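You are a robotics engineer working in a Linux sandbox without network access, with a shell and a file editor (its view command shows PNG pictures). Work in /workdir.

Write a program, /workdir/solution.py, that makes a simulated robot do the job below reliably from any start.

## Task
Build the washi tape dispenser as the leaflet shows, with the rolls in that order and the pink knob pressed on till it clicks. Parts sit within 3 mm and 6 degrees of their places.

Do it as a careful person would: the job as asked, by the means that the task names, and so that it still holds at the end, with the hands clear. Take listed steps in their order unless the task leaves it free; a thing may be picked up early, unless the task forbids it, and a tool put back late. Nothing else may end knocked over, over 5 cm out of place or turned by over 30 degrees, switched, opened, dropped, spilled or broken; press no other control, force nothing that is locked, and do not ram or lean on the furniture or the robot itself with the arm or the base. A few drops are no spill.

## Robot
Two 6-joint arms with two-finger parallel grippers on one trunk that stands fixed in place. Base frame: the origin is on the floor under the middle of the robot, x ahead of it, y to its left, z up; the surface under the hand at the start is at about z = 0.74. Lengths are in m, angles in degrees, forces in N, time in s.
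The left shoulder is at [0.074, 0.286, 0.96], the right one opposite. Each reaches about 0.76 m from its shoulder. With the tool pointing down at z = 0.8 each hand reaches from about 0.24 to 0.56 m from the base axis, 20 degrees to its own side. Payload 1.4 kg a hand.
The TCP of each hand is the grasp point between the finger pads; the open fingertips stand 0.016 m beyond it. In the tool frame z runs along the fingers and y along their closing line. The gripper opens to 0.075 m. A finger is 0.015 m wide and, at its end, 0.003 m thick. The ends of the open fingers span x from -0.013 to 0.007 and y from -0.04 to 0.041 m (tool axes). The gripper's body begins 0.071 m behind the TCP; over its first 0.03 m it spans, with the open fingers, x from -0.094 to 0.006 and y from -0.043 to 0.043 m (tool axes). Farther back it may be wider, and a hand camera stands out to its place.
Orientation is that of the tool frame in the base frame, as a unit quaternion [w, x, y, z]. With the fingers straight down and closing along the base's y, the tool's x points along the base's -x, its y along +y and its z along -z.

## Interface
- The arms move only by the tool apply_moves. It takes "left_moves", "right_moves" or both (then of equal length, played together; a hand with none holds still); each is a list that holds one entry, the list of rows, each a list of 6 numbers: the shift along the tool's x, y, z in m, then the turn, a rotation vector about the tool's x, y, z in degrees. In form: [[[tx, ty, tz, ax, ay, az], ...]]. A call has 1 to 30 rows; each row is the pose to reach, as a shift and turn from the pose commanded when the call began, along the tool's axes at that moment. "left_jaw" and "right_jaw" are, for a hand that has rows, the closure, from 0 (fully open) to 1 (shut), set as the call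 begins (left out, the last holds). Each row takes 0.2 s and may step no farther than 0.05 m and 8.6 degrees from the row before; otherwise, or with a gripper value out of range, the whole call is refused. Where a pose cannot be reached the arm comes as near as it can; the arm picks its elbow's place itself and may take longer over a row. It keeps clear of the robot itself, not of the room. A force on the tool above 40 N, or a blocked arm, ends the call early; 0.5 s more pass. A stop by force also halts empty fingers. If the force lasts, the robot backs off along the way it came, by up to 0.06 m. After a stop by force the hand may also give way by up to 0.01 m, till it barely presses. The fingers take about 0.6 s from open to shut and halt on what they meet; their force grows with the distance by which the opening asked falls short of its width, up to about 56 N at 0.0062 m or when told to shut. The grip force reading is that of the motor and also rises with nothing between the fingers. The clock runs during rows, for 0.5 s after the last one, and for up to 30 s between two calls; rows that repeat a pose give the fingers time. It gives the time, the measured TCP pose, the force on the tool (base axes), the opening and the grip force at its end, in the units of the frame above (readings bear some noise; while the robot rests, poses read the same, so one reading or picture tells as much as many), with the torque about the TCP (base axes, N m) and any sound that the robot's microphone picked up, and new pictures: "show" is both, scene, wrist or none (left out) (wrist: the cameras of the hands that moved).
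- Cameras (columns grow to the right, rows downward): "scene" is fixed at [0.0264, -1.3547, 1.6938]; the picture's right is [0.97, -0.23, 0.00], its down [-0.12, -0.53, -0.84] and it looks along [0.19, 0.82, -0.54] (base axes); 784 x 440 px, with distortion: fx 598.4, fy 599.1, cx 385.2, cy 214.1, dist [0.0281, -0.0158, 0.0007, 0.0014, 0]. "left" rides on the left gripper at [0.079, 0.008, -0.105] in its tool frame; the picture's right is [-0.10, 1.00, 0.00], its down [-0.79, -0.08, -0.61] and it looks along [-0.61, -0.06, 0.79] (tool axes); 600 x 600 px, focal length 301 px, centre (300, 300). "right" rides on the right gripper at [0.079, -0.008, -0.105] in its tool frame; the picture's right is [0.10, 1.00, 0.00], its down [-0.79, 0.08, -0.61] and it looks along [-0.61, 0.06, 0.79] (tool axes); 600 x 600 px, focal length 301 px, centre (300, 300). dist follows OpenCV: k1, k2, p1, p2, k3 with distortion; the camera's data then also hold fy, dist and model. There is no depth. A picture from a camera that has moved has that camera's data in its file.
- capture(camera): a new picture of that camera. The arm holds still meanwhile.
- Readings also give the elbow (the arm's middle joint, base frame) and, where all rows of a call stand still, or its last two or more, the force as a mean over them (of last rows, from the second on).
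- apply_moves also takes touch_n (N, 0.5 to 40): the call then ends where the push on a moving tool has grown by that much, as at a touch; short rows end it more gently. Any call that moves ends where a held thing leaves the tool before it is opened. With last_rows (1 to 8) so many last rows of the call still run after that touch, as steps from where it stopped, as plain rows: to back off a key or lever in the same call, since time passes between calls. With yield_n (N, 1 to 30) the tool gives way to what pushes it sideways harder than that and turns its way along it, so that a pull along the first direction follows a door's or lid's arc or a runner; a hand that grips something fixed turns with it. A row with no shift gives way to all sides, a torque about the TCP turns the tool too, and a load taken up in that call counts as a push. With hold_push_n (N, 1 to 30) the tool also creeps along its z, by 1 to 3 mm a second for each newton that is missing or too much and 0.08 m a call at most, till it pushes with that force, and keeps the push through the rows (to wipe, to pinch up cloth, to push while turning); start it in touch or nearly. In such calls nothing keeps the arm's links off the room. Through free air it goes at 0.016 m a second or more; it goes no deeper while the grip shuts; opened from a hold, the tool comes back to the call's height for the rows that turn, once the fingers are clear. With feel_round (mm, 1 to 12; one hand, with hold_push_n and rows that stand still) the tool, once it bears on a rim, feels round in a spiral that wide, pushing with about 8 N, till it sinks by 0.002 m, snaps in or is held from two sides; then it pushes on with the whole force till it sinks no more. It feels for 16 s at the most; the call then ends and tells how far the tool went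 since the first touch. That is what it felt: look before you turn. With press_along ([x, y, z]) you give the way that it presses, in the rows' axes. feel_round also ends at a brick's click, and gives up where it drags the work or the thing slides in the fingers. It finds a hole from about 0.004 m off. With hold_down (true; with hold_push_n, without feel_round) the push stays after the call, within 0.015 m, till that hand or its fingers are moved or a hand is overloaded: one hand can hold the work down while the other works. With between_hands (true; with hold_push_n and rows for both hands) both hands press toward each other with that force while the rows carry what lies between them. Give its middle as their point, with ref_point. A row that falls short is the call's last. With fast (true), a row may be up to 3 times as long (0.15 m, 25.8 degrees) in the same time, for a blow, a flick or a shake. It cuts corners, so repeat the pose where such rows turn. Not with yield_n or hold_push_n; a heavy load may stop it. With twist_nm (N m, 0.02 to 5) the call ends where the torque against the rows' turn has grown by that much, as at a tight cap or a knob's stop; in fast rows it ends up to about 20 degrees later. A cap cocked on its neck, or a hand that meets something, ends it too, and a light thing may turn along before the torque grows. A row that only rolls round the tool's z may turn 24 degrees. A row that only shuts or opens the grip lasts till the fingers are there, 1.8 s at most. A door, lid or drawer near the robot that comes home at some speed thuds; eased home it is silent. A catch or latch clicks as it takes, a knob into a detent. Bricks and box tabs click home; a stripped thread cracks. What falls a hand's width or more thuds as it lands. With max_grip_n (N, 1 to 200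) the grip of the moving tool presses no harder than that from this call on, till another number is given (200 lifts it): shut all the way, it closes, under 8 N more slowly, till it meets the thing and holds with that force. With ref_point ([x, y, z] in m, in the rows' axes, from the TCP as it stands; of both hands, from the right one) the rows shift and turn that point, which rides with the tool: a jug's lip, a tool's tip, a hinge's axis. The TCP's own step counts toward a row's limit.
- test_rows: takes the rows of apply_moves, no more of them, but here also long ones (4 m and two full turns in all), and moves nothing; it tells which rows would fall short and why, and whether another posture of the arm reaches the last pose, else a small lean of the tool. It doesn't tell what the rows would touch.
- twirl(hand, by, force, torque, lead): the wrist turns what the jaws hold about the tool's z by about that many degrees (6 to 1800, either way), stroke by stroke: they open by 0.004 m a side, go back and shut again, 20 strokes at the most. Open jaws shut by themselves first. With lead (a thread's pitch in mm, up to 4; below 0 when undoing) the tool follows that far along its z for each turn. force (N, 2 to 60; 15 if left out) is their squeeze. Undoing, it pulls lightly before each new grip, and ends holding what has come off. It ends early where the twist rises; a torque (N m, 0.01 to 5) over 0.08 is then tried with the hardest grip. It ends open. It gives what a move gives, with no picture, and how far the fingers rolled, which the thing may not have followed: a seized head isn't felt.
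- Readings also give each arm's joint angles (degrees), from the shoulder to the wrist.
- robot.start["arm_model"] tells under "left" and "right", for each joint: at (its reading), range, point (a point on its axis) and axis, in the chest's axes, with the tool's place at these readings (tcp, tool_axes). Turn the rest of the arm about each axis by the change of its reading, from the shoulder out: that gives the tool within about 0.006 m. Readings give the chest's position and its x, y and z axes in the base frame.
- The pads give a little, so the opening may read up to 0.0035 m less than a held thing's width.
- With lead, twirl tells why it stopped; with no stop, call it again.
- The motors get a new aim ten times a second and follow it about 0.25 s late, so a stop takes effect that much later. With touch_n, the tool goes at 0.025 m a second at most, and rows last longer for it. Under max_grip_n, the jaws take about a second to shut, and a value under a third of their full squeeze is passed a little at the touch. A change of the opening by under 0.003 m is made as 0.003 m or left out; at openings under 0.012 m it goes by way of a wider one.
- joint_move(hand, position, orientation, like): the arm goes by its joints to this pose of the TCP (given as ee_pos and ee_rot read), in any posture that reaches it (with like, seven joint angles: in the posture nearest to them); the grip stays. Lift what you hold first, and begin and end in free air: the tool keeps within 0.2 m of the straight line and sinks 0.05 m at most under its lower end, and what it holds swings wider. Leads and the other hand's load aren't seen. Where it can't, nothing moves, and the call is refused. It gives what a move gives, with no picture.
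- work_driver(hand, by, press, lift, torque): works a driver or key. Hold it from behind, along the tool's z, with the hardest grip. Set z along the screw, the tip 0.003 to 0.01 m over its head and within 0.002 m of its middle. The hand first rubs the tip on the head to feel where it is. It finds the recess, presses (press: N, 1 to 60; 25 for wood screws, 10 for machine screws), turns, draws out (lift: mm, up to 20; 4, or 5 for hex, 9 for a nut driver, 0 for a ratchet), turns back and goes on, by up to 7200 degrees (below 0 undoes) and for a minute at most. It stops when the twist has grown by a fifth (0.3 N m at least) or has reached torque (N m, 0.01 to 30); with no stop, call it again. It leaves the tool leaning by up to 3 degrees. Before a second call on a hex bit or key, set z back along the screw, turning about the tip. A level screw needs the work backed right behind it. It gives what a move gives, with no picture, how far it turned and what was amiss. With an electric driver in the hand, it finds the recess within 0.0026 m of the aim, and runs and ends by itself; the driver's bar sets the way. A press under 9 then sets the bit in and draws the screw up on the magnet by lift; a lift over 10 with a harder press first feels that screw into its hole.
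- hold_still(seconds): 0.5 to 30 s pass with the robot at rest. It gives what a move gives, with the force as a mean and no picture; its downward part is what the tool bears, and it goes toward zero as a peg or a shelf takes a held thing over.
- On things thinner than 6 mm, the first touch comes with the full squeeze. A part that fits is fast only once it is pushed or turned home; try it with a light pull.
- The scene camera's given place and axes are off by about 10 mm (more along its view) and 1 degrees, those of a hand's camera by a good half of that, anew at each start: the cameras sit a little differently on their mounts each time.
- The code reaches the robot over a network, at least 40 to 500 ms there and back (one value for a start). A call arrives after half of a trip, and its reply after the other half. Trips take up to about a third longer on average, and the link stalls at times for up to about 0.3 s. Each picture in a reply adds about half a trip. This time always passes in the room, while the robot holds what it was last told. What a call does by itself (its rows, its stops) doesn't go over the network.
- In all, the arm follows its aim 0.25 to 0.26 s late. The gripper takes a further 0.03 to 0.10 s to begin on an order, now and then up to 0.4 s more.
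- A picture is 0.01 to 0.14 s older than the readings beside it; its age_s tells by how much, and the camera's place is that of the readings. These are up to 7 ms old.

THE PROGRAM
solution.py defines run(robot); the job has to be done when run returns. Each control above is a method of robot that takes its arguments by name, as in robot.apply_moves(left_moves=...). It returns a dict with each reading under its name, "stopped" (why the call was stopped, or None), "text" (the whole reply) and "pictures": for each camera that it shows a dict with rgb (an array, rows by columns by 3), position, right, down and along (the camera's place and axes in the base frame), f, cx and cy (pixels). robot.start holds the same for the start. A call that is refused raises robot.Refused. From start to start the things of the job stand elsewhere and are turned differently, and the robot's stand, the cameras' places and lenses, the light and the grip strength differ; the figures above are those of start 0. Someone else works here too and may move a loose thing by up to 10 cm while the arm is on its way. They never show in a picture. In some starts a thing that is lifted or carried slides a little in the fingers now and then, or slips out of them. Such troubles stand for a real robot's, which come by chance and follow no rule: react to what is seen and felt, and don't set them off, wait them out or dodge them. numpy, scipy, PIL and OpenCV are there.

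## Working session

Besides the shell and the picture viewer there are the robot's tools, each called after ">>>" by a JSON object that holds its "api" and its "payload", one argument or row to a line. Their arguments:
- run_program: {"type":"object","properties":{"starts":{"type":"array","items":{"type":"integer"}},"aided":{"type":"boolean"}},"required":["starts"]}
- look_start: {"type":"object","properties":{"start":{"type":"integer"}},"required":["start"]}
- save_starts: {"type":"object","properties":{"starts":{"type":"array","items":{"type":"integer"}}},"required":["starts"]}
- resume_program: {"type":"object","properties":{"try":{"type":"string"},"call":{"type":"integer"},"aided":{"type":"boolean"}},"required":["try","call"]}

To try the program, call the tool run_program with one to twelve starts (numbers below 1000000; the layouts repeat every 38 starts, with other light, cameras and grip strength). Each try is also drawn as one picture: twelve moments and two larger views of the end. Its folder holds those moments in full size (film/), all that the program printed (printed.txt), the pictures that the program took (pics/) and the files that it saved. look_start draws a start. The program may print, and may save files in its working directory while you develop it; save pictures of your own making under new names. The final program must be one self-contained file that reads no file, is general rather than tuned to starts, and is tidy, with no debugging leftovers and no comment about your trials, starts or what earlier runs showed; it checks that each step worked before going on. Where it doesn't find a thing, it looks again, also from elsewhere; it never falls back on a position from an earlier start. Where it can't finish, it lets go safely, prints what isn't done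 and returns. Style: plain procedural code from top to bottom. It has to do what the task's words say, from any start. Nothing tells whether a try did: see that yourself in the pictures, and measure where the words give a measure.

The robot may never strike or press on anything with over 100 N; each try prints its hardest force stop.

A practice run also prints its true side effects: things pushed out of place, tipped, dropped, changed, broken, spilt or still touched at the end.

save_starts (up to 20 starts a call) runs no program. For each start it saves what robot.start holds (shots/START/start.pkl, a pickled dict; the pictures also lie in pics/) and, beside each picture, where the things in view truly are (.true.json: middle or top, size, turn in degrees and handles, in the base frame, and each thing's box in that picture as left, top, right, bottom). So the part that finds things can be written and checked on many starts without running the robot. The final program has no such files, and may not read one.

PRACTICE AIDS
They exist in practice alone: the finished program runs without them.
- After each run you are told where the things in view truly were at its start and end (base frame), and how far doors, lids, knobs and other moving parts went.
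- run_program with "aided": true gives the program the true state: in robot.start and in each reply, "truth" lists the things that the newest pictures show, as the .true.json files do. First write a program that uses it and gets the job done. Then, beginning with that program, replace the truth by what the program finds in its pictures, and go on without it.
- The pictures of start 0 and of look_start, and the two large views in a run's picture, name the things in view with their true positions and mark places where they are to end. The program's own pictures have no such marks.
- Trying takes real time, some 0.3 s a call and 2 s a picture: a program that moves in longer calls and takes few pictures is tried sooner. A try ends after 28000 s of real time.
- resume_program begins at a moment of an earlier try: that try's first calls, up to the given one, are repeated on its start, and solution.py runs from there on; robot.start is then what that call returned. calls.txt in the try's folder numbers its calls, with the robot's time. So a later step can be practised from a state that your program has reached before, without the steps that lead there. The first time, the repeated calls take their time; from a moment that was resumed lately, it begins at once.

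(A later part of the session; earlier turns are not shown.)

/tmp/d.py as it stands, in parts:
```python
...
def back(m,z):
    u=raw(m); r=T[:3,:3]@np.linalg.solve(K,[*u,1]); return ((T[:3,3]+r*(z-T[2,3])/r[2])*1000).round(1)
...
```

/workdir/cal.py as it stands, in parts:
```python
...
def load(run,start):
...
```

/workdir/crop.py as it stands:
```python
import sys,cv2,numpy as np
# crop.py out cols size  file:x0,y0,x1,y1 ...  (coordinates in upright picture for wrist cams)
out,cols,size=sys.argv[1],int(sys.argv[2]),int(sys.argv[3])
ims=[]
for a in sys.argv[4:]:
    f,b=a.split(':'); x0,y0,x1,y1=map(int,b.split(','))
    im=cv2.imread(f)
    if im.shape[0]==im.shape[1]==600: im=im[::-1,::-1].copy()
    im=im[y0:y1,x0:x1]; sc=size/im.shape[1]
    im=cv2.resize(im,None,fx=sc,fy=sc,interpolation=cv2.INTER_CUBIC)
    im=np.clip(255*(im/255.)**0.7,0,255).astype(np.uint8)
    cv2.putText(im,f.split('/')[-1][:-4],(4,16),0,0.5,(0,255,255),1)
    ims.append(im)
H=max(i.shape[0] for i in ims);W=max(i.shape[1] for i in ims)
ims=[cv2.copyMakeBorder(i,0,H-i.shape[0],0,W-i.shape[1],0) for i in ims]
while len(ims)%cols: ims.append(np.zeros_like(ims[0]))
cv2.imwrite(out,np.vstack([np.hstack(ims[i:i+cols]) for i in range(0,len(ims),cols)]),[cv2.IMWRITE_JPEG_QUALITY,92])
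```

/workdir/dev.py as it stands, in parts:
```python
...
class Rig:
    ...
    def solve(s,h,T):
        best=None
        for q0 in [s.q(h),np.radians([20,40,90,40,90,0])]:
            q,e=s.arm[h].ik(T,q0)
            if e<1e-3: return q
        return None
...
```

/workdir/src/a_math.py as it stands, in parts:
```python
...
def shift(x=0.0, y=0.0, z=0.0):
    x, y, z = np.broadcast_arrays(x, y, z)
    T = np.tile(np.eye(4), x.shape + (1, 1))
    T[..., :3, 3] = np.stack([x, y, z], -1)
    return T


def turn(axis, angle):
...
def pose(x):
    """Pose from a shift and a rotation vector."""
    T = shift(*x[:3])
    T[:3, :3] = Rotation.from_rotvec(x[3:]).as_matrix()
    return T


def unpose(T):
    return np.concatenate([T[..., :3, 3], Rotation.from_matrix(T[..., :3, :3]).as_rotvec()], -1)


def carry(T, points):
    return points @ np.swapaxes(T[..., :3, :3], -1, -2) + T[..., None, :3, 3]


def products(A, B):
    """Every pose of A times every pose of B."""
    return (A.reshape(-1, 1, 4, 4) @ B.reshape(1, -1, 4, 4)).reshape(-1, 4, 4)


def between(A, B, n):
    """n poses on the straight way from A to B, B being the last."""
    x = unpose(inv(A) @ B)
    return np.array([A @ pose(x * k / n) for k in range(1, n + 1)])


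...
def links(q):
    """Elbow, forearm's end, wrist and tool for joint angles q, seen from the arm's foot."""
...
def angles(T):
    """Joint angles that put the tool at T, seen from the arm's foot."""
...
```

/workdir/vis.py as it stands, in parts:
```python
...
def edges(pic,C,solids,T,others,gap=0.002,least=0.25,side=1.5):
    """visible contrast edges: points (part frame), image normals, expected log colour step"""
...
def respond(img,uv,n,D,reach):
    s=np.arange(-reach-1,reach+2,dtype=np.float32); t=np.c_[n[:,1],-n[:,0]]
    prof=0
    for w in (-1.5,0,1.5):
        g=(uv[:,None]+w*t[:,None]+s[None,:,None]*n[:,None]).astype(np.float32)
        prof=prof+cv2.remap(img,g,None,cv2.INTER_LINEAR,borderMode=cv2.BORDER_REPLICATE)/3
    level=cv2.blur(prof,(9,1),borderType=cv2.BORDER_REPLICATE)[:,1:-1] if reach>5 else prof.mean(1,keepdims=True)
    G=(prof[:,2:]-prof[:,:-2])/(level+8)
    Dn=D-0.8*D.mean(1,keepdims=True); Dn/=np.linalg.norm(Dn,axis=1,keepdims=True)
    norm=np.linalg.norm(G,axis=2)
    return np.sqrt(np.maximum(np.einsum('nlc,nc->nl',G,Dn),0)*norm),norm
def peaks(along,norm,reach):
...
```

View /workdir/v/m.jpg

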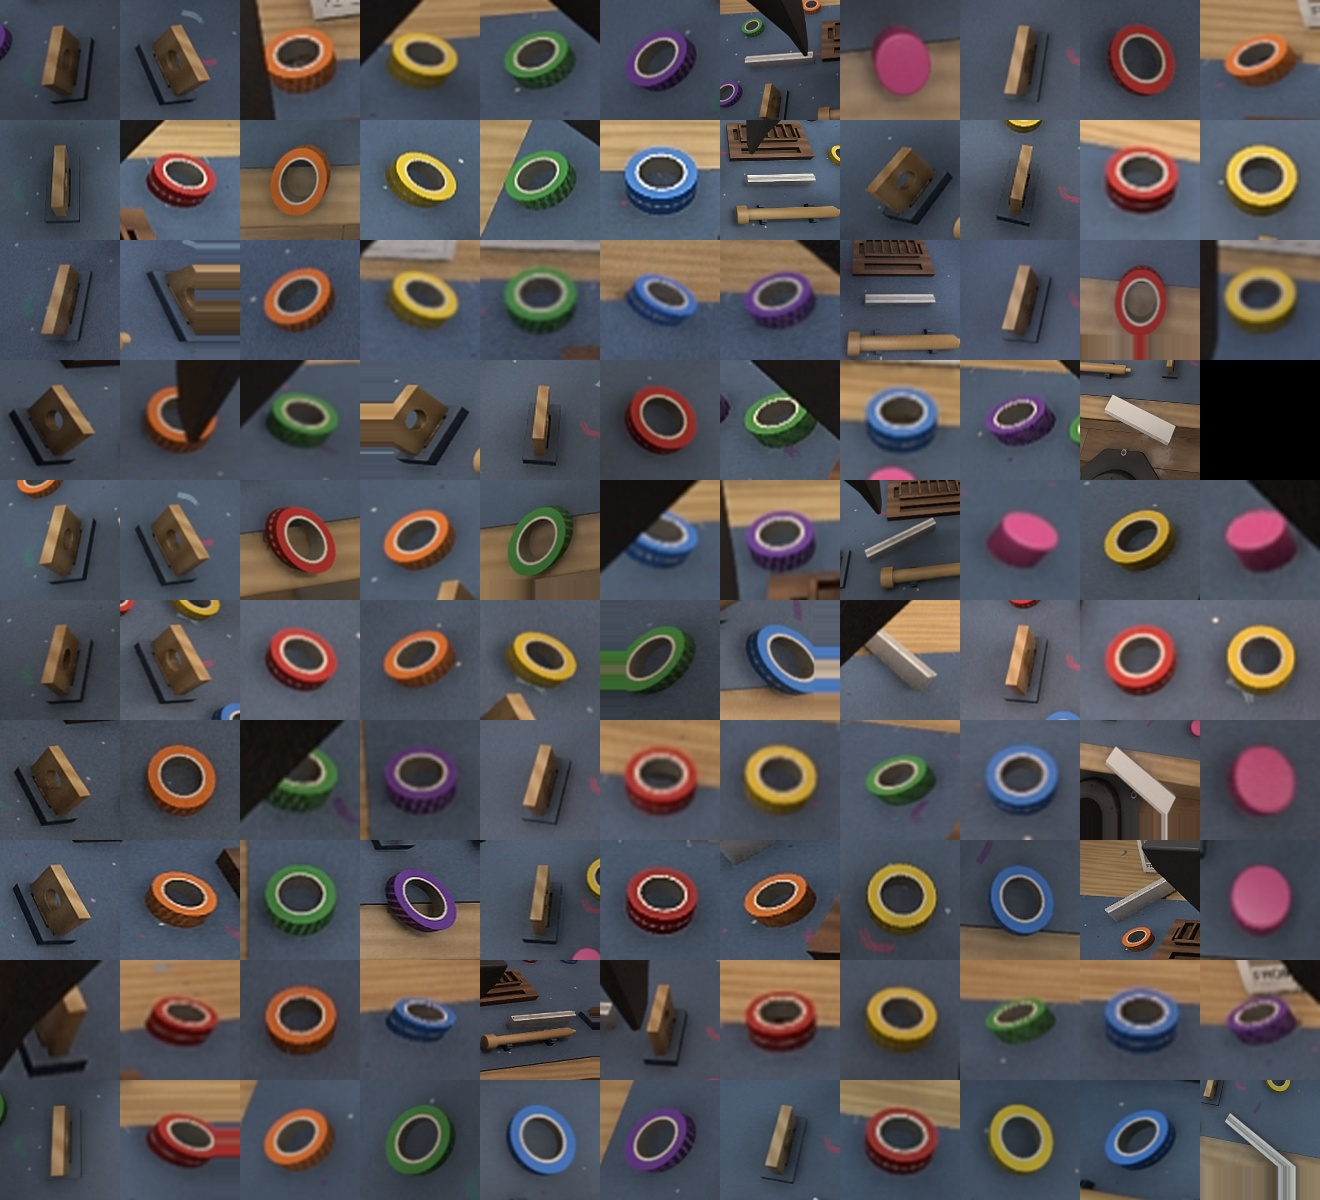

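```bash
cd /workdir && cat > /tmp/t2.py <<'EOF'
import pickle,numpy as np,cv2,json,glob
np.set_printoptions(precision=2,suppress=True,linewidth=170)
D={}; Bd=[]
for s in range(40):
    st=pickle.load(open(f'shots/{s}/start.pkl','rb'))
    for h in ('left','right'):
        p=st['pictures'][h]; im=p['rgb'].astype(float)+4; L=np.log(im)
        u=L[...,0]-L[...,1]; v=L[...,2]-L[...,1]
        m=(v-u>0.15)&(v-u<0.7)&(v>0)&(im[...,1]>40)
        if m.sum()<5000: continue
        b=np.median(L[m],0); Bd.append(np.r_[b[1],b[0]-b[1],b[2]-b[1]])
        L=L-b+np.log(np.array([68,82,105.])+4)
        d=json.load(open(f'shots/{s}/pics/000_{h}.true.json')); k=0
        for t in (d if isinstance(d,list) else d['things']):
            if 'box' not in t: continue
            x0,y0,x1,y1=t['box']; n=t['name']
            if min(x0,y0)<3 or x1>597 or y1>260: continue
            P=L[y0:y1,x0:x1].reshape(-1,3); ch=P-P.mean(1,keepdims=True); bd=np.log([72,86,109.]); bd-=bd.mean()
            if n in('patterned roll','end knob'):
                w=np.linalg.norm(ch,axis=1)*np.exp(P.max(1)); Q=P[w>np.percentile(w,85)]
            elif n in('tear bar','dispenser cheek','dowel'):
                w=P[:,0]-(2*abs(P[:,0]-P[:,2]) if n=='tear bar' else 0); Q=P[w>np.percentile(w,92)]
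            elif n=='dispenser base':
                Q=P[(ch[:,0]>0.15)]; Q=Q[Q[:,0]>np.median(Q[:,0])]
            else: continue
            c=np.median(Q,0)
            if n=='patterned roll':
                cs=dict(red=(200,50,50),orange=(230,120,45),yellow=(225,190,55),green=(70,160,70),blue=(60,120,210),purple=(110,55,160))
                n=min(cs,key=lambda k:np.std(np.log(cs[k])-c))
            D.setdefault(n,[]).append(c)
Bd=np.array(Bd); print('board',np.exp(Bd[:,0]).min(),np.exp(Bd[:,0]).max(),Bd.mean(0),Bd.std(0),Bd.min(0),Bd.max(0))
for n,v in D.items():
    v=np.array(v); m=np.median(v,0); e=v-m; print(n,len(v),(np.exp(m)-4).round(),'lum sd',e.mean(1).std().round(2),'chroma',np.percentile(np.linalg.norm(e-e.mean(1,keepdims=True),axis=1),[50,90,100]))
EOF
python3 /tmp/t2.py
```

```text
board 61.00000000000001 124.00000000000003 [ 4.45 -0.12  0.16] [0.13 0.04 0.04] [ 4.11 -0.21  0.1 ] [ 4.82 -0.05  0.27]
dispenser cheek 48 [168. 146. 113.] lum sd 0.09 chroma [0.02 0.05 0.09]
purple 15 [ 86.  54. 128.] lum sd 0.13 chroma [0.02 0.03 0.05]
dowel 30 [146. 120.  88.] lum sd 0.13 chroma [0.05 0.07 0.08]
end knob 20 [168.  71. 123.] lum sd 0.12 chroma [0.05 0.11 0.17]
red 12 [137.  41.  41.] lum sd 0.09 chroma [0.03 0.05 0.07]
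green 11 [ 56. 109.  58.] lum sd 0.12 chroma [0.03 0.03 0.06]
yellow 10 [174. 152.  48.] lum sd 0.09 chroma [0.04 0.08 0.09]
tear bar 11 [182. 182. 187.] lum sd 0.1 chroma [0.01 0.02 0.03]
orange 7 [177.  95.  43.] lum sd 0.09 chroma [0.01 0.04 0.05]
blue 13 [ 56.  97. 166.] lum sd 0.12 chroma [0.02 0.04 0.05]
```

```bash
cd /workdir && cat > src/b_shapes.py <<'EOF'


# ---------------------------------------------------------------- shapes (given in mm, kept in m)

def hull(corners):
    """Convex shape: its faces as A p <= b, and its edges."""
    corners = np.array(corners, float) * MM
    found = ConvexHull(corners)
    planes, lines = found.equations, []
    for i, (triangle, neighbours) in enumerate(zip(found.simplices, found.neighbors)):
        for k, j in enumerate(neighbours):
            if j > i and planes[i, :3] @ planes[j, :3] < 0.999:
                lines.append(corners[np.delete(triangle, k)])
    planes = np.unique(planes.round(7), axis=0)
    middle = corners.mean(0)
    return dict(A=planes[:, :3], b=-planes[:, 3], lines=lines, round=None, corners=corners,
                middle=middle, radius=np.linalg.norm(corners - middle, axis=1).max())


def box(xs, ys, zs):
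    return hull([(x, y, z) for x in xs for y in ys for z in zs])


def drum(radius, y0, y1):
    """Cylinder about the y axis."""
    around = np.arange(24) * 15 * DEG
    shape = hull([(radius * np.cos(t), y, radius * np.sin(t)) for t in around for y in (y0, y1)])
    return dict(shape, lines=[], round=np.array([radius, y0, y1]) * MM, corners=shape["corners"][np.arange(48) % 4 < 2])


def solid(shape, colour, *holes):
    return dict(shape, colour=np.log(np.array(colour, float)), holes=holes)


def outline(solids, gap, eye=None):
    """Points along all edges and their directions; seen from an eye, the flanks of cylinders too."""
    lines, points, tangents = [], [], []
    for body in solids:
        for shape in (body, *body["holes"]):
            lines += shape["lines"]
            if shape["round"] is None:
                continue
            r, y0, y1 = shape["round"]
            t = np.linspace(0, 2 * np.pi, int(2 * np.pi * r / gap) + 4, endpoint=False)
            for y in (y0, y1):
                points.append(np.c_[r * np.cos(t), 0 * t + y, r * np.sin(t)])
                tangents.append(np.c_[-np.sin(t), 0 * t, np.cos(t)])
            if eye is not None and shape is body and np.hypot(eye[0], eye[2]) > r:
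                for t in np.arctan2(eye[2], eye[0]) + np.array([1, -1]) * np.arccos(r / np.hypot(eye[0], eye[2])):
                    lines.append(np.array([[r * np.cos(t), y, r * np.sin(t)] for y in (y0, y1)]))
    for a, b in lines:
        length = np.linalg.norm(b - a)
        n = max(1, int(length / gap))
        points.append(a + np.outer(np.arange(n) + 0.5, b - a) / n)
        tangents.append(np.tile((b - a) / length, (n, 1)))
    return np.vstack(points), np.vstack(tangents)


def skin(solids, gap):
    """Points that stand for some solids in collision checks."""
    return np.vstack([outline(solids, gap)[0]] + [body["corners"] for body in solids])


def outside(shape, points):
    return (points @ shape["A"].T - shape["b"]).max(-1)


def passage(shape, eye, rays, grow=0.0):
    """Where rays enter and leave a convex shape, and by which faces."""
    slope = rays @ shape["A"].T
    slope[abs(slope) < 1e-9] = 1e-9
    t = (shape["b"] + grow - shape["A"] @ eye) / slope
    enter, leave = np.where(slope < 0, t, -np.inf), np.where(slope > 0, t, np.inf)
    return enter.max(1), leave.min(1), enter.argmax(1), leave.argmin(1)


def cast(scene, eye, rays):
    """Depth, log colour and index of what rays meet in a scene, which is a list of (solids, pose)."""
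    depth, owner = np.full(len(rays), np.inf), np.full(len(rays), -1)
    colour = np.tile(np.log(WOOD), (len(rays), 1))
    for index, (solids, T) in enumerate(scene):
        R = T[:3, :3]
        start, ways = R.T @ (eye - T[:3, 3]), rays @ R
        for body in solids:
            to = body["middle"] - start
            i = np.flatnonzero(to @ to - (ways @ to) ** 2 < body["radius"] ** 2)
            if not len(i):
                continue
            t, leave, face, _ = passage(body, start, ways[i])
            normal = body["A"][face]
            for hole in body["holes"]:
                t0, t1, _, face = passage(hole, start, ways[i], 1e-6)
                through = (t0 <= t) & (t < t1)
                t, normal = np.where(through, t1, t), np.where(through[:, None], -hole["A"][face], normal)
            hit = (t > 0) & (t < leave) & (t < depth[i])
            light = np.interp(normal[hit] @ R[2], [-1, 0, 1], [0.4, 0.55, 1]) if body["colour"].max() > 4 else 1
            depth[i[hit]], owner[i[hit]] = t[hit], index
            colour[i[hit]] = body["colour"] + np.log(light)[..., None]
    return depth, colour, owner


# ---------------------------------------------------------------- the hand and the room

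WALNUT, WOOD, SLATE, WHITE, BLACK = (115, 80, 62), (178, 142, 98), (73, 82, 96), (195, 184, 174), (30, 30, 30)
FULL_OPENING = 0.075

FINGER_CUTS = [[(-6.8, 0.1, 16), (4.7, 0.1, 16), (5.3, 2.7, 16), (-6.8, 2.7, 16)],
               [(-29.9, 0.7, -11), (5.0, 0.1, -11), (5.3, 7.5, -11), (-29.9, 5, -11)],
               [(-46.6, 2.1, -29), (5.2, 0.1, -45), (5.5, 21.5, -45), (-46.6, 12, -29)],
               [(-95, 2, -52), (-95, 2, -64), (5.2, 0.1, -64), (5.5, 26, -64), (-95, 22, -64)]]
FINGERS = {s: [solid(hull(np.array(a + b) * [1, s, 1]), BLACK) for a, b in zip(FINGER_CUTS, FINGER_CUTS[1:])]
           for s in (1, -1)}
PALM = [solid(box((-95, 9), (-46, 46), (-101, -63)), BLACK), solid(box((-74, -14), (-30, 30), (-196, -101)), BLACK),
        solid(box((0, 70), (-14, 14), (-112, -92)), BLACK), solid(box((68, 94), (-20, 20), (-126, -100)), BLACK)]
WRIST = [solid(box((-90, 40), (-32, 32), (-32, 105)), BLACK)]
ARM_LINK = [solid(box((-70, 30), (-32, 32), (-270, 30)), WHITE)]
FINGER_SKIN = {s: np.vstack([skin(FINGERS[s][:2], 7 * MM), skin(FINGERS[s][2:], 20 * MM)]) for s in (1, -1)}
PALM_SKIN, WRIST_SKIN, LINK_SKIN = skin(PALM, 20 * MM), skin(WRIST, 35 * MM), skin(ARM_LINK, 50 * MM)

PLATFORM = [solid(box((-100, 150), (-430, 430), (-200, -85)), BLACK)]
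TABLE = [solid(box((-450, 600), (-800, 800), (-100, -6)), WOOD)]
BOARD = [solid(box((-211, 119), (-400, 400), (-6, 0)), SLATE)]
LEAFLET = [solid(hull([(x, y, z) for y in (-500, 500) for x, z in ((140, -6), (320, 270), (400, 270), (400, -6))]), WHITE)]
BOARD_TOP = 0.746


def hand_scene(tool, width):
    return [(FINGERS[s], tool @ shift(y=s * width / 2)) for s in (1, -1)] + [(PALM, tool)]


def hand_skin(width):
    return np.vstack([FINGER_SKIN[s] + [0, s * width / 2, 0] for s in (1, -1)] + [PALM_SKIN])
EOF
cat > src/c_parts.py <<'EOF'


# ---------------------------------------------------------------- the parts
# Each has its own frame, with the axes that it has in the finished dispenser: x ahead, y left, z up.

ROLL_COLOURS = dict(red=(150, 41, 38), orange=(190, 95, 39), yellow=(186, 152, 44),
                    green=(60, 109, 53), blue=(60, 97, 152), purple=(92, 54, 117))
PINK = (180, 71, 113)
AXLE_X, AXLE_Z, POCKET_PITCH, CHEEK_Y, SLOT_X, FLOOR_Z = 14.1 * MM, 38.4 * MM, 21 * MM, 73 * MM, -33.05 * MM, 3.8 * MM
SPINS = ry(np.arange(0, 360, 15))


def grasp(frame, width, depth, cost):
    """Tool pose with the fingertips reaching depth past the frame's origin; the frame is the tool's turn."""
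    return dict(tool=frame @ shift(0.5 * MM, 0, (depth - 16) * MM), width=width * MM, cost=cost)


def grasps_across(diameter, tip_y, tilts):
    """Grasps of a drum across its diameter from its -y end; the lowest fingertip corner stays short of tip_y."""
    found = []
    for tilt in tilts:
        corner = 3 * np.cos(tilt * DEG) + 6 * abs(np.sin(tilt * DEG))
        frame = shift(y=(tip_y - corner) * MM) @ rx(-90) @ ry(tilt)
        found.append(grasp(frame, diameter, 3, abs(tilt - 10) / 60))
    return found


def kind(solids, colour, rests, yaws, symmetries=None, grasps=(), squeeze=30):
    return dict(solids=solids, colour=colour, rests=rests, yaws=yaws, symmetries=symmetries, grasps=grasps,
                squeeze=squeeze, skin=skin(solids, 8 * MM))


BASE = kind(
    [solid(box((-50, 50), (-92, 92), (0, 15.8)), WALNUT, box((-40.4, -25.7), (-65.4, 65.4), (3.8, 15.8)),
           *[box((-1.3, 29.5), (y - 5.35, y + 5.35), (3.8, 15.8)) for y in (-73, 73)])]
    + [solid(box(xs, (-64.8, 64.8), (15.8, 25)), WALNUT) for xs in ((-11.7, -5.7), (33.9, 39.9))]
    + [solid(box((-5.7, 33.9), (y - 2, y + 2), (15.8, 27.3)), WALNUT) for y in range(-63, 64, 21)],
    WALNUT, [shift()], [np.arange(-10, 11, 5)])

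CHEEK = kind(
    [solid(box((-26, 26), (-5, 5), (-22.5, 19.5)), WOOD, drum(10.5, -5, 5)),
     solid(box((-15, 15), (-5, 5), (-33.5, -22.5)), WOOD)],
    WOOD, [shift(z=34.5 * MM), shift(z=5 * MM) @ rx(90)], [np.arange(0, 180, 10), np.arange(0, 360, 15)],
    rz([0, 180]),
    [grasp(shift(x=-8 * MM * np.sin(t * DEG), z=10 * MM) @ ry(-t) @ DOWN, 10, 8, abs(t - 15) / 60) for t in (-15, 0, 15, 25, 35, 45, 52)]
    + [grasp(shift(y=-2 * s * MM, z=-10 * MM) @ rx(-90 * s) @ rz(90) @ ry(t), 52, 3, 1) for s in (1, -1) for t in (-20, 0, 20, 40)],
    45)

ROLLS = {name: kind(
    [solid(drum(22.5, -7.5, 7.5), colour, drum(16.1, -7.5, 7.5)), solid(drum(16.1, -7.5, 7.5), WHITE, drum(14.4, -7.5, 7.5))],
    colour, [shift(z=7.5 * MM) @ rx(-90), shift(z=22.5 * MM)], [[0], np.arange(0, 180, 15)],
    products(SPINS, rz([0, 180])),
    grasps_across(45, 4.5, (-30, -15, 0, 15, 30, 40, 48, 54)) + [grasp(shift(z=22.5 * MM) @ DOWN, 15, 11, 0)],
    20) for name, colour in ROLL_COLOURS.items()}

DOWEL = kind(
    [solid(drum(14.2, 75, 92.5), WOOD), solid(drum(9.8, -77, 75), WOOD), solid(drum(4, -92.5, -77), WOOD)],
    WOOD, [shift(z=21 * MM), shift(z=12 * MM) @ rx(1.5)], [np.arange(0, 360, 4)] * 2, SPINS,
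    [grasp(shift(y=85 * MM) @ rx(-t) @ rz(-90) @ DOWN, 28.4, 8, abs(t - 35) / 40) for t in (15, 25, 35, 45)],
    56)

KNOB = kind(
    [solid(drum(14.25, -8.75, 8.75), PINK)],
    PINK, [shift(z=8.75 * MM) @ rx(-90), shift(z=14.25 * MM)], [[0], np.arange(0, 180, 15)], SPINS,
    grasps_across(28.5, 5, (-35, -15, 0, 15, 30, 40, 45, 50, 54)),
    56)

BAR = kind(
    [solid(box((-7, 7), (-65, 65), (-14, 14)), WHITE), solid(hull([(x, y, z) for y in (-65, 65) for x, z in ((-2.9, 14), (2.9, 14), (0, 19.5))]), WHITE)],
    WHITE, [shift(z=14 * MM), shift(z=7 * MM) @ ry(90)], [np.arange(0, 180, 5), np.arange(0, 360, 5)], rz([0, 180]),
    [grasp(shift(y=y * MM, z=7 * MM) @ rx(-t) @ rz(-90) @ DOWN, 14, 5, abs(y) / 50 + abs(t) / 60)
     for y in (-55, -30, 0, 30, 55) for t in (-30, -15, 0, 15, 30, 45, 60)]
    + [grasp(shift(-1 * MM, y * MM, 2.7 * MM) @ ry(90) @ rz(90 * s) @ ry(t), 33.5, 5, 1)
       for y in (-35, 35) for s in (1, -1) for t in (-20, 0, 20, 40)],
    45)

CHEEK_HOLDER = [solid(box((-30, 30), (-15, 15), (-34.5, -22.5)), (60, 68, 80))]
DOWEL_RESTS = [solid(box((-16, 16), (y - 6, y + 6), (-21, -6)), (50, 56, 66)) for y in (-50, 50)]
EOF
cat > /tmp/t.py <<'EOF'
for f in 'a_math b_shapes c_parts'.split(): exec(open(f'/workdir/src/{f}.py').read())
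np.set_printoptions(precision=3,suppress=True,linewidth=170)
print(len(hand_skin(0.05)),len(WRIST_SKIN),len(LINK_SKIN),[len(k['skin']) for k in (CHEEK,DOWEL,KNOB,BAR,ROLLS['red'])])
r=ROLLS['red']; print(r['rests'][0]@r['grasps'][5]['tool'])
print(DOWEL['grasps'][2]['tool']); print(BAR['grasps'][-1]['tool'],BAR['rests'][1]@BAR['grasps'][-3]['tool'], CHEEK['grasps'][4]['tool'],CHEEK['rests'][1]@CHEEK['grasps'][-3]['tool'],sep='\n')
EOF
python3 /tmp/t.py; python3 crop.py v/m.jpg 3 500 $(ls runs/004_start5/s0{14,15,16,17,18,19,20,21,22}.png | sed 's/$/:0,100,600,600/' | head -6) 2>&1 | tail -1; ls runs/004_start5 | head -60 | tr '\n' ' '
```

```text
452 36 44 [108, 138, 54, 148, 184]
[[ 0.766  0.     0.643 -0.008]
 [-0.    -1.     0.    -0.   ]
 [ 0.643 -0.    -0.766  0.019]
 [ 0.     0.     0.     1.   ]]
[[-0.     1.     0.    -0.   ]
 [ 0.819  0.    -0.574  0.09 ]
 [-0.574 -0.    -0.819  0.006]
 [ 0.     0.     0.     1.   ]]
[[-0.643  0.     0.766 -0.01 ]
 [-0.766  0.    -0.643  0.042]
 [-0.    -1.     0.     0.003]
 [ 0.     0.     0.     1.   ]]
[[-0.    -1.     0.     0.003]
 [-1.     0.     0.     0.035]
 [-0.    -0.    -1.     0.019]
 [ 0.     0.     0.     1.   ]]
[[-0.819  0.     0.574 -0.01 ]
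 [ 0.     1.     0.     0.   ]
 [-0.574  0.    -0.819  0.016]
 [ 0.     0.     0.     1.   ]]
[[ 0.   -1.    0.    0.  ]
 [-1.   -0.   -0.    0.01]
 [ 0.    0.   -1.    0.02]
 [ 0.    0.    0.    1.  ]]
calls.txt film film.png pics printed.txt s000.pkl s000.png s001.pkl s001.png s002.pkl s002.png s003.pkl s003.png s004.pkl s004.png s005.pkl s005.png s006.pkl s006.png s007.pkl s007.png s008.pkl s008.png s009.pkl s009.png s010.pkl s010.png s011.pkl s011.png s012.pkl s012.png s013.pkl s013.png s014.pkl s014.png s015.pkl s015.png s016.pkl s016.png s017.pkl s017.png s018.pkl s018.png s019.pkl s019.png s020.pkl s020.png s021.pkl s021.png s022.pkl s022.png s023.pkl s023.png s024.pkl s024.png s025.pkl s025.png s026.pkl s026.png solution.py 
```

```bash
cd /workdir && sed -i 's/@ rx(-90) @ ry(tilt)/@ rx(-90) @ ry(-tilt)/; s/@ rz(90) @ ry(t), 52/@ rz(90) @ ry(-t), 52/; s/@ rz(90 \* s) @ ry(t), 33.5/@ rz(90 * s) @ ry(-t), 33.5/' src/c_parts.py && cat > src/d_world.py <<'EOF'


# ---------------------------------------------------------------- what is known of the room

things = {}    # name: kind, pose, and while it is held the hand and its pose in that hand
fixtures = []  # (solids, pose) of all that stays where it is


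def tool_at(hand, q):
    """Where the tool truly is at the joint angles q."""
    arm = arms[hand]
    return arm["true_foot"] @ links(q + arm["offsets"])[3]


def angles_for(hand, T):
    arm = arms[hand]
    return angles(inv(arm["true_foot"]) @ T) - arm["offsets"]


def tool(hand):
    return tool_at(hand, arms[hand]["q"])


def leeway(hand, q):
    """Degrees to the nearest joint limit; below zero where the pose is out of reach."""
    stretched = q[..., 2] + arms[hand]["offsets"][2] - LOW[2]
    return np.minimum(np.minimum(q - LOW, HIGH - q).min(-1), stretched) / DEG


def where(name):
    thing = things[name]
    return tool(thing["hand"]) @ thing["grip"] if thing["hand"] else thing["pose"]


def arm_scene(hand, q, width):
    arm = arms[hand]
    elbow, forearm, wrist, T = [arm["true_foot"] @ link for link in links(q + arm["offsets"])]
    return hand_scene(T, width) + [(WRIST, wrist), (ARM_LINK, forearm), (ARM_LINK, elbow)]


def room(*without):
    """The scene without the arms and without the named things."""
    return fixtures + [(thing["kind"]["solids"], where(name)) for name, thing in things.items()
                       if name not in without and thing["pose"] is not None]


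def obstacles(hand, *without):
    """All that this arm has to keep clear of."""
    other = arms[OTHER[hand]]
    held = [name for name, thing in things.items() if thing["hand"] == hand]
    return room(*without, *held) + arm_scene(OTHER[hand], other["q"], other["width"])


def clearance(points, scene, enough=0.04):
    """How near each set of points (..., n, 3) comes to the scene."""
    flat = points.reshape(-1, 3)
    gap = np.full(len(flat), enough)
    low, high = flat.min(0), flat.max(0)
    for solids, T in scene:
        for body in solids:
            corners = carry(T, body["corners"])
            a, b = corners.min(0) - enough, corners.max(0) + enough
            if (a < high).all() and (b > low).all():
                i = np.flatnonzero(((flat > a) & (flat < b)).all(1))
                gap[i] = np.minimum(gap[i], outside(body, (flat[i] - T[:3, 3]) @ T[:3, :3]))
    return gap.reshape(points.shape[:-1])


def hand_clearance(tools, width, scene):
    """The hand's least gap to the scene, less an allowance that grows with the distance from the fingertips."""
    points = hand_skin(width)
    allowance = 0.035 * np.hypot(points[:, 0], points[:, 2] - 0.016)
    return (clearance(carry(tools, points), scene) - allowance).min(-1)


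def arm_clearance(hand, q, width, scene, load=None):
    """The same for the whole arm at the joint angles q, with the points of what it holds."""
    arm = arms[hand]
    _, forearm, wrist, tools = [arm["true_foot"] @ link for link in links(q + arm["offsets"])]
    points = np.concatenate([carry(wrist, WRIST_SKIN), carry(forearm, LINK_SKIN)], -2)
    gap = np.minimum(hand_clearance(tools, width, scene), clearance(points, scene).min(-1) - 0.01)
    return gap if load is None else np.minimum(gap, clearance(carry(tools, load), scene).min(-1))


def load_of(hand):
    held = [carry(thing["grip"], thing["kind"]["skin"]) for thing in things.values() if thing["hand"] == hand]
    return held[0] if held else None


# ---------------------------------------------------------------- moving

FRICTION = np.array([0.29, 0.40, 0.25, 0.28, 0.22, 0.22]) * DEG  # by so much a joint trails its aim
BACKLASH = np.array([0.12, 0, 0, 0, 0, 0]) * DEG


class Failed(Exception):
    """A step did not work."""


def read_pose(reply, hand):
    w, x, y, z = reply[hand + "_ee_rot"]
    T = shift(*reply[hand + "_ee_pos"])
    T[:3, :3] = Rotation.from_quat([x, y, z, w]).as_matrix()
    return T


def note(reply):
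    """Takes in the readings of a reply."""
    for hand, arm in arms.items():
        arm["motors"] = angles(inv(arm["foot"]) @ read_pose(reply, hand))
        arm["q"] = np.clip(arm["q"], arm["motors"] - BACKLASH, arm["motors"] + BACKLASH)
        arm["width"] = reply[hand + "_gripper_width"]
        arm["force"] = np.array(reply[hand + "_contact_force"])


def take_aim(robot, hand):
    """Commands the arm to be where it is, so that the commanded pose is known."""
    arm = arms[hand]
    T = arm["foot"] @ links(arm["motors"])[3]
    x, y, z, w = Rotation.from_matrix(T[:3, :3]).as_quat().tolist()
    arm["aim"] = arm["motors"]
    try:
        note(robot.joint_move(hand=hand, position=T[:3, 3].tolist(), orientation=[w, x, y, z]))
    except robot.Refused:
        pass


def send(robot, hand, aims, pace=1.0, rest=1, **options):
    """Sends the arm's aim through these joint angles. Returns the last reply."""
    arm = arms[hand]
    way = [arm["aim"]]
    for aim in aims:
        for n in range(1, 200):
            steps = np.linspace(way[-1], aim, n + 1)
            poses = links(steps)[3]
            moves = unpose(inv(poses[:-1]) @ poses[1:]) / ([0.046] * 3 + [8 * DEG] * 3)
            if np.linalg.norm(moves.reshape(-1, 3), axis=1).max() <= pace:
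                break
        way += list(steps[1:])
    way = np.array(way[1:] + way[-1:] * rest)
    for first in range(0, len(way), 30):
        part = way[first:first + 30]
        rows = unpose(inv(links(arm["aim"])[3]) @ links(part)[3]) / ([1] * 3 + [DEG] * 3)
        reply = robot.apply_moves(**{hand + "_moves": [rows.tolist()]}, **options)
        arm["aim"] = part[-1]
        note(reply)
        log_reply(hand, reply)
        if reply["stopped"]:
            arm["aim"] = arm["motors"]
            break
    return reply


def follow(robot, hand, path, **options):
    """Moves the joints along a path, aiming ahead by what their friction holds back."""
    arm = arms[hand]
    q, lead, aims = arm["q"], arm["aim"] - arm["q"], []
    for target in path:
        way = np.sign(target - q) * (abs(target - q) > 0.03 * DEG)
        lead = np.clip(np.where(way * lead < FRICTION * abs(way), way * FRICTION, lead), -2 * FRICTION, 2 * FRICTION)
        aims.append(target + lead)
        q = target
    return send(robot, hand, aims, **options)


def slide(robot, hand, T, **options):
    """Moves the tool in a straight line."""
    start = tool(hand)
    x = unpose(inv(start) @ T)
    path = angles_for(hand, between(start, T, int(np.linalg.norm(x[:3]) / 0.02 + np.linalg.norm(x[3:]) / 0.1) + 1))
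    if leeway(hand, path).min() < min(-3, leeway(hand, arms[hand]["q"]) - 1):
        raise Failed("out of reach")
    return follow(robot, hand, path, **options)


def settle(robot, hand, T, within=0.7 * MM, tries=4):
    """Nudges the tool till the readings show it at T."""
    for _ in range(tries):
        if np.linalg.norm((tool(hand) - T)[:3, 3]) < within:
            return
        slide(robot, hand, T)


def set_jaw(robot, hand, width, force=None):
    """Opens the fingers to a width; with a force, shuts them on what is between them."""
    options = {hand + "_jaw": float(np.clip(1 - width / FULL_OPENING, 0, 1)), "max_grip_n": force or 200}
    return send(robot, hand, [arms[hand]["aim"]], rest=5 if force else 1, **options)


def route(hand, goal):
    """Joint angles to pass through on a clear way to the joint angles goal."""
    arm = arms[hand]
    start, scene, load = arm["q"], obstacles(hand), load_of(hand)
    ends = np.array([start, goal])
    end_gaps = arm_clearance(hand, ends, arm["width"], scene, load)
    tools = tool_at(hand, ends)
    raised = [angles_for(hand, shift(z=up) @ tools) for up in (0.03, 0.07, 0.12)]
    backed = [angles_for(hand, tools @ shift(z=-back)) for back in (0.04, 0.09)]
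    ways = [[]] + [[(q[0] + q[1]) / 2] for q in raised] + [list(q) for q in raised + backed]
    ways += [[a[0], b[1]] for a in raised + backed for b in raised + backed if a is not b]
    ways += [[q[0], arm["park"], q[1]] for q in raised + backed]
    best_gap, best = -1, None
    for way in ways:
        stops = np.array([start, *way, goal])
        if way and leeway(hand, stops[1:-1]).min() < 0:
            continue
        q = np.vstack([np.linspace(a, b, int(abs(b - a).max() / (2.5 * DEG)) + 3) for a, b in zip(stops, stops[1:])])
        away = np.linalg.norm(tool_at(hand, q)[:, None, :3, 3] - tools[:, :3, 3], axis=2)
        wanted = np.minimum(0.018, (end_gaps - MM + 0.15 * away).min(1))
        gap = (arm_clearance(hand, q, arm["width"], scene, load) - wanted).min()
        if gap > best_gap:
            best_gap, best = gap, stops[1:]
        if gap >= 0:
            break
    if best_gap < -0.008:
        raise Failed("no clear way")
    return best


def travel(robot, hand, T):
    """Takes the tool to T, clear of all that is known."""
    goal = angles_for(hand, T)
    if leeway(hand, goal) < -1:
        raise Failed("out of reach")
    reply = follow(robot, hand, route(hand, goal))
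    if reply["stopped"]:
        raise Failed("stopped on the way: " + reply["stopped"])
    if np.linalg.norm((tool(hand) - T)[:3, 3]) > 0.01:
        take_aim(robot, hand)
        raise Failed("the arm fell short")


def park(robot, hand):
    if abs(arms[hand]["q"] - arms[hand]["park"]).max() > 3 * DEG:
        travel(robot, hand, tool_at(hand, arms[hand]["park"]))
EOF
cat > src/e_vision.py <<'EOF'


# ---------------------------------------------------------------- seeing

def view_from(picture, hand):
    arm = arms[hand]
    image = cv2.GaussianBlur(picture["rgb"].astype(np.float32), (0, 0), 0.6)
    return dict(image=image, f=picture["f"], centre=np.array([picture["cx"], picture["cy"]]) - 0.5, hand=hand,
                q=arm["q"], width=arm["width"], camera=tool(hand) @ arm["mount"])


def snap(robot, hand):
    return log_view(view_from(robot.capture(camera=hand)["pictures"][hand], hand))


def pixels(view, points):
    """Pixels of points given in the camera's frame."""
    return points[..., :2] / np.maximum(points[..., 2:], MM) * view["f"] + view["centre"]


def rays_through(view, uv):
    rays = np.c_[(uv - view["centre"]) / view["f"], np.ones(len(uv))] @ view["camera"][:3, :3].T
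    return rays / np.linalg.norm(rays, axis=1, keepdims=True)


def in_picture(view, uv, border=0):
    return ((uv >= border) & (uv <= np.array(view["image"].shape[1::-1]) - 1 - border)).all(-1)


def sample(image, uv):
    uv = np.clip(np.rint(uv), 0, np.array(image.shape[1::-1]) - 1).astype(int)
    return image[uv[..., 1], uv[..., 0]]


def surroundings(view, *without):
    """What else the view shows: the room, the camera's own hand and the other arm."""
    hand = view["hand"]
    other = arms[OTHER[hand]]
    own = hand_scene(tool_at(hand, view["q"]), view["width"])[:2] + [(PALM[:1], tool_at(hand, view["q"]))]
    return [item for item in room(*without) if item[0] is not LEAFLET] + own + hand_scene(tool(OTHER[hand]), other["width"])


def edges(view, solids, T, others, gap=2 * MM):
    """Points on the edges that should show, their normals in the picture and the step of log colour across them."""
    X, eye = inv(view["camera"]) @ T, view["camera"][:3, 3]
    points, tangents = outline(solids, gap, inv(X)[:3, 3])
    seen = carry(X, points)
    uv = pixels(view, seen)
    along = pixels(view, carry(X, points + 0.1 * MM * tangents)) - uv
    length = np.linalg.norm(along, axis=1)
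    keep = (seen[:, 2] > 0.03) & in_picture(view, uv, 4) & (length * seen[:, 2] > 0.02 * MM * view["f"])
    points, seen, uv, normals = points[keep], seen[keep], uv[keep], along[keep, ::-1] * [-1, 1] / length[keep, None]
    scene = [(solids, T)] + others
    keep = cast(scene, eye, rays_through(view, uv))[0] > np.linalg.norm(seen, axis=1) - MM
    points, uv, normals = points[keep], uv[keep], normals[keep]
    beside = uv + np.array([-3, -0.75, 0.75, 3])[:, None, None] * normals
    _, colour, owner = cast(scene, eye, rays_through(view, beside.reshape(-1, 2)))
    steps = np.diff(colour.reshape(4, -1, 3), axis=0)
    size = np.linalg.norm(steps, axis=2)
    keep = (size[1] > 0.25) & (size[[0, 2]].max(0) < 0.5 * size[1]) & (owner.reshape(4, -1)[1:3] == 0).any(0)
    return points[keep], normals[keep], steps[1, keep]


def edge_hits(view, uv, normals, steps, reach):
    """Along each normal: where the picture has steps of the expected kind, and how strong they are."""
    offsets = np.arange(-reach - 1, reach + 2.0)
    profile = 0
    for aside in (-1.5, 0, 1.5):
        line = (uv + aside * normals[:, ::-1] * [1, -1])[:, None] + offsets[:, None] * normals[:, None]
        profile += cv2.remap(view["image"], line.astype(np.float32), None, cv2.INTER_LINEAR, borderMode=cv2.BORDER_REPLICATE) / 3
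    level = cv2.blur(profile, (9, 1), borderType=cv2.BORDER_REPLICATE)[:, 1:-1] if reach > 5 else profile.mean(1, keepdims=True)
    change = (profile[:, 2:] - profile[:, :-2]) / (level + 8)
    wanted = steps - 0.8 * steps.mean(1, keepdims=True)
    wanted /= np.linalg.norm(wanted, axis=1, keepdims=True)
    size = np.linalg.norm(change, axis=2)
    strength = np.sqrt(np.maximum(np.einsum("nlc,nc->nl", change, wanted), 0) * size)
    a, b, c = strength[:, :-2], strength[:, 1:-1], strength[:, 2:]
    peak = (b > a) & (b >= c) & (b > 0.06) & (b > 0.45 * size[:, 1:-1])
    return (offsets[2:-2] + peak * 0.5 * (a - c) / np.minimum(a - 2 * b + c, -1e-6),
            np.minimum(peak * b / (0.35 * np.linalg.norm(steps, axis=1, keepdims=True)), 1))


def fit(view, solids, expected, others, spread, axes=np.eye(4), reaches=(14, 6, 3), start=None):
    """Moves a model onto its edges in the picture. The spread (mm, degrees) about the expected pose is along the axes.

    Returns the pose and the share of its edges that were found.
    """
    turned = np.kron(np.eye(2), axes[:3, :3].T @ expected[:3, :3])
    prior = turned.T @ np.diag((np.array(spread) * ([MM] * 3 + [DEG] * 3)) ** -2.0) @ turned
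    T = expected if start is None else start
    to_camera = inv(view["camera"])
    for reach in reaches:
        points, normals, steps = edges(view, solids, T, others)
        if len(points) < 10:
            return expected, 0.0
        uv = pixels(view, carry(to_camera @ T, points))
        places, strengths = edge_hits(view, uv, normals, steps, reach)
        each = np.arange(len(points))
        for width in np.geomspace(0.7 * reach, max(1, reach / 6), 6):
            X = to_camera @ T
            seen = carry(X, points)
            misses = places - ((pixels(view, seen) - uv) * normals).sum(1, keepdims=True)
            scores = strengths / (1 + (misses / width) ** 2) ** 2
            best = scores.argmax(1)
            miss, weight = misses[each, best], scores[each, best] / width**2
            pull = np.c_[normals, -(normals * seen[:, :2]).sum(1) / seen[:, 2]] * view["f"] / seen[:, 2:] @ X[:3, :3]
            J = np.c_[pull, np.cross(points, pull)]
            T = T @ pose(np.linalg.solve(J.T @ (J * weight[:, None]) + prior, J.T @ (weight * miss) - prior @ unpose(inv(expected) @ T)))
    good = (abs(miss) < 1.2) & (strengths[each, best] > 0.2)
    log_fit(view, T, points, good)
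    return T, float(good.mean())


def best_of(view, solids, T, candidates, others):
    """Among many poses near T, the one whose edges lie best on the picture's."""
    level = np.log(cv2.GaussianBlur(view["image"], (0, 0), 2.4) + 10)
    slopes = np.stack([cv2.Sobel(level, -1, 1, 0), cv2.Sobel(level, -1, 0, 1)], -1).reshape(*level.shape[:2], 6) / 8
    points, normals, steps = edges(view, solids, T, others, 5 * MM)
    if len(points) < 10:
        return T
    wanted = (steps[:, :, None] * normals[:, None]).reshape(-1, 6) / np.linalg.norm(steps, axis=1, keepdims=True)
    scores = [np.clip((sample(slopes, pixels(view, carry(batch, points))) * wanted).sum(2), 0, 0.07).mean(1)
              for batch in np.array_split(inv(view["camera"]) @ candidates, len(candidates) // 500 + 1)]
    return candidates[np.concatenate(scores).argmax()]


def likeness(view, colour):
    """For each pixel, from 0 to 1, how well it suits this colour in light or shade."""
    if colour not in view:
        difference = np.log(view["image"] + 5) - np.log(np.array(colour, np.float32) + 5)
        brightness = difference.mean(2)
        tint = np.linalg.norm(difference - brightness[..., None], axis=2)
        darkest, tolerance = {WHITE: (-0.6, 0.16), WALNUT: (-1.2, 0.24)}.get(colour, (-1.0, 0.22))
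        view[colour] = (brightness > darkest) * (brightness < (0.3 if colour == WALNUT else 0.6)) / (1 + (tint / tolerance) ** 6)
    return view[colour]


def coloured(view, what, T, others):
    """The share of the thing that is in sight, and how well that part has its colour."""
    uv = pixels(view, carry(inv(view["camera"]) @ T, what["inner"]))
    rays = rays_through(view, uv)
    _, colour, owner = cast([(what["solids"], T)] + others, view["camera"][:3, 3], rays)
    tint = colour - np.log(what["colour"])
    seen = in_picture(view, uv) & (owner == 0)
    own = seen & (np.ptp(tint, axis=1) < 0.01)
    return seen.mean(), sample(likeness(view, what["colour"]), uv[own]).mean() if own.sum() > 4 else 0.0


def guesses(view, what, others, heights, count):
    """Resting poses at which the thing's outline would enclose its colour in the picture, best first."""
    match, eye = likeness(view, what["colour"]), view["camera"][:3, 3]
    size = what["inner"].std(0).max()
    stride = 3 if size < 0.02 else 5
    uv = np.argwhere(cv2.blur(match, (15, 15) if what["hollow"] else (3, 3))[::stride, ::stride] > 0.2)[:, ::-1] * stride
    rays = rays_through(view, uv)
    rays = rays[rays[:, 2] < -0.25]
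    around = np.array([np.cos(np.arange(16) * np.pi / 8), np.sin(np.arange(16) * np.pi / 8)])
    corners = np.vstack([body["corners"] for body in what["solids"]])
    found = []
    for height in heights:
        for rest, yaws in zip(what["rests"], what["yaws"]):
            spots = eye + rays * ((height + rest[2, 3] - eye[2]) / rays[:, 2:])
            spots = spots[on_table(spots)]
            spots = spots[::len(spots) // 1500 + 1]
            for turned in (rz(yaws) @ rest)[:, :3, :3] if len(spots) else []:
                def project(points, at):
                    return pixels(view, carry(inv(view["camera"]), at[:, None] + points @ turned.T))
                score = sample(match, project(what["inner"], spots)).mean(1)
                likely = np.flatnonzero(score > 0.5)
                if not len(likely):
                    continue
                rim = project(corners, spots[likely])
                extreme = (rim @ around).argmax(1)
                ring = np.take_along_axis(rim, extreme[..., None], 1) + 3.5 * around.T
                score = score[likely] - 0.8 * sample(match, ring).mean(1)
                for k in np.argsort(-score)[:20]:
                    T = shift(*spots[likely[k]])
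                    T[:3, :3] = turned
                    found.append((score[k], T))
    chosen = []
    for score, T in sorted(found, key=lambda item: -item[0]):
        new = all(np.linalg.norm((T - U)[:3, 3]) > size or abs(T[2, 1] - U[2, 1]) + abs(T[2, 0] - U[2, 0]) > 0.5 for U in chosen)
        if score > 0.4 and new and len(chosen) < count:
            chosen.append(T)
    return chosen


def on_table(spots):
    """Whether points lie where parts may be: within the arms' reach, in front of the leaflet."""
    far = things["base"]["pose"][0, 3] + 0.135 if things["base"]["pose"] is not None else 0.72
    return (spots[:, 0] > 0.15) & (spots[:, 0] < far) & (abs(spots[:, 1]) < 0.65)
EOF
```

```text
(no output)
```

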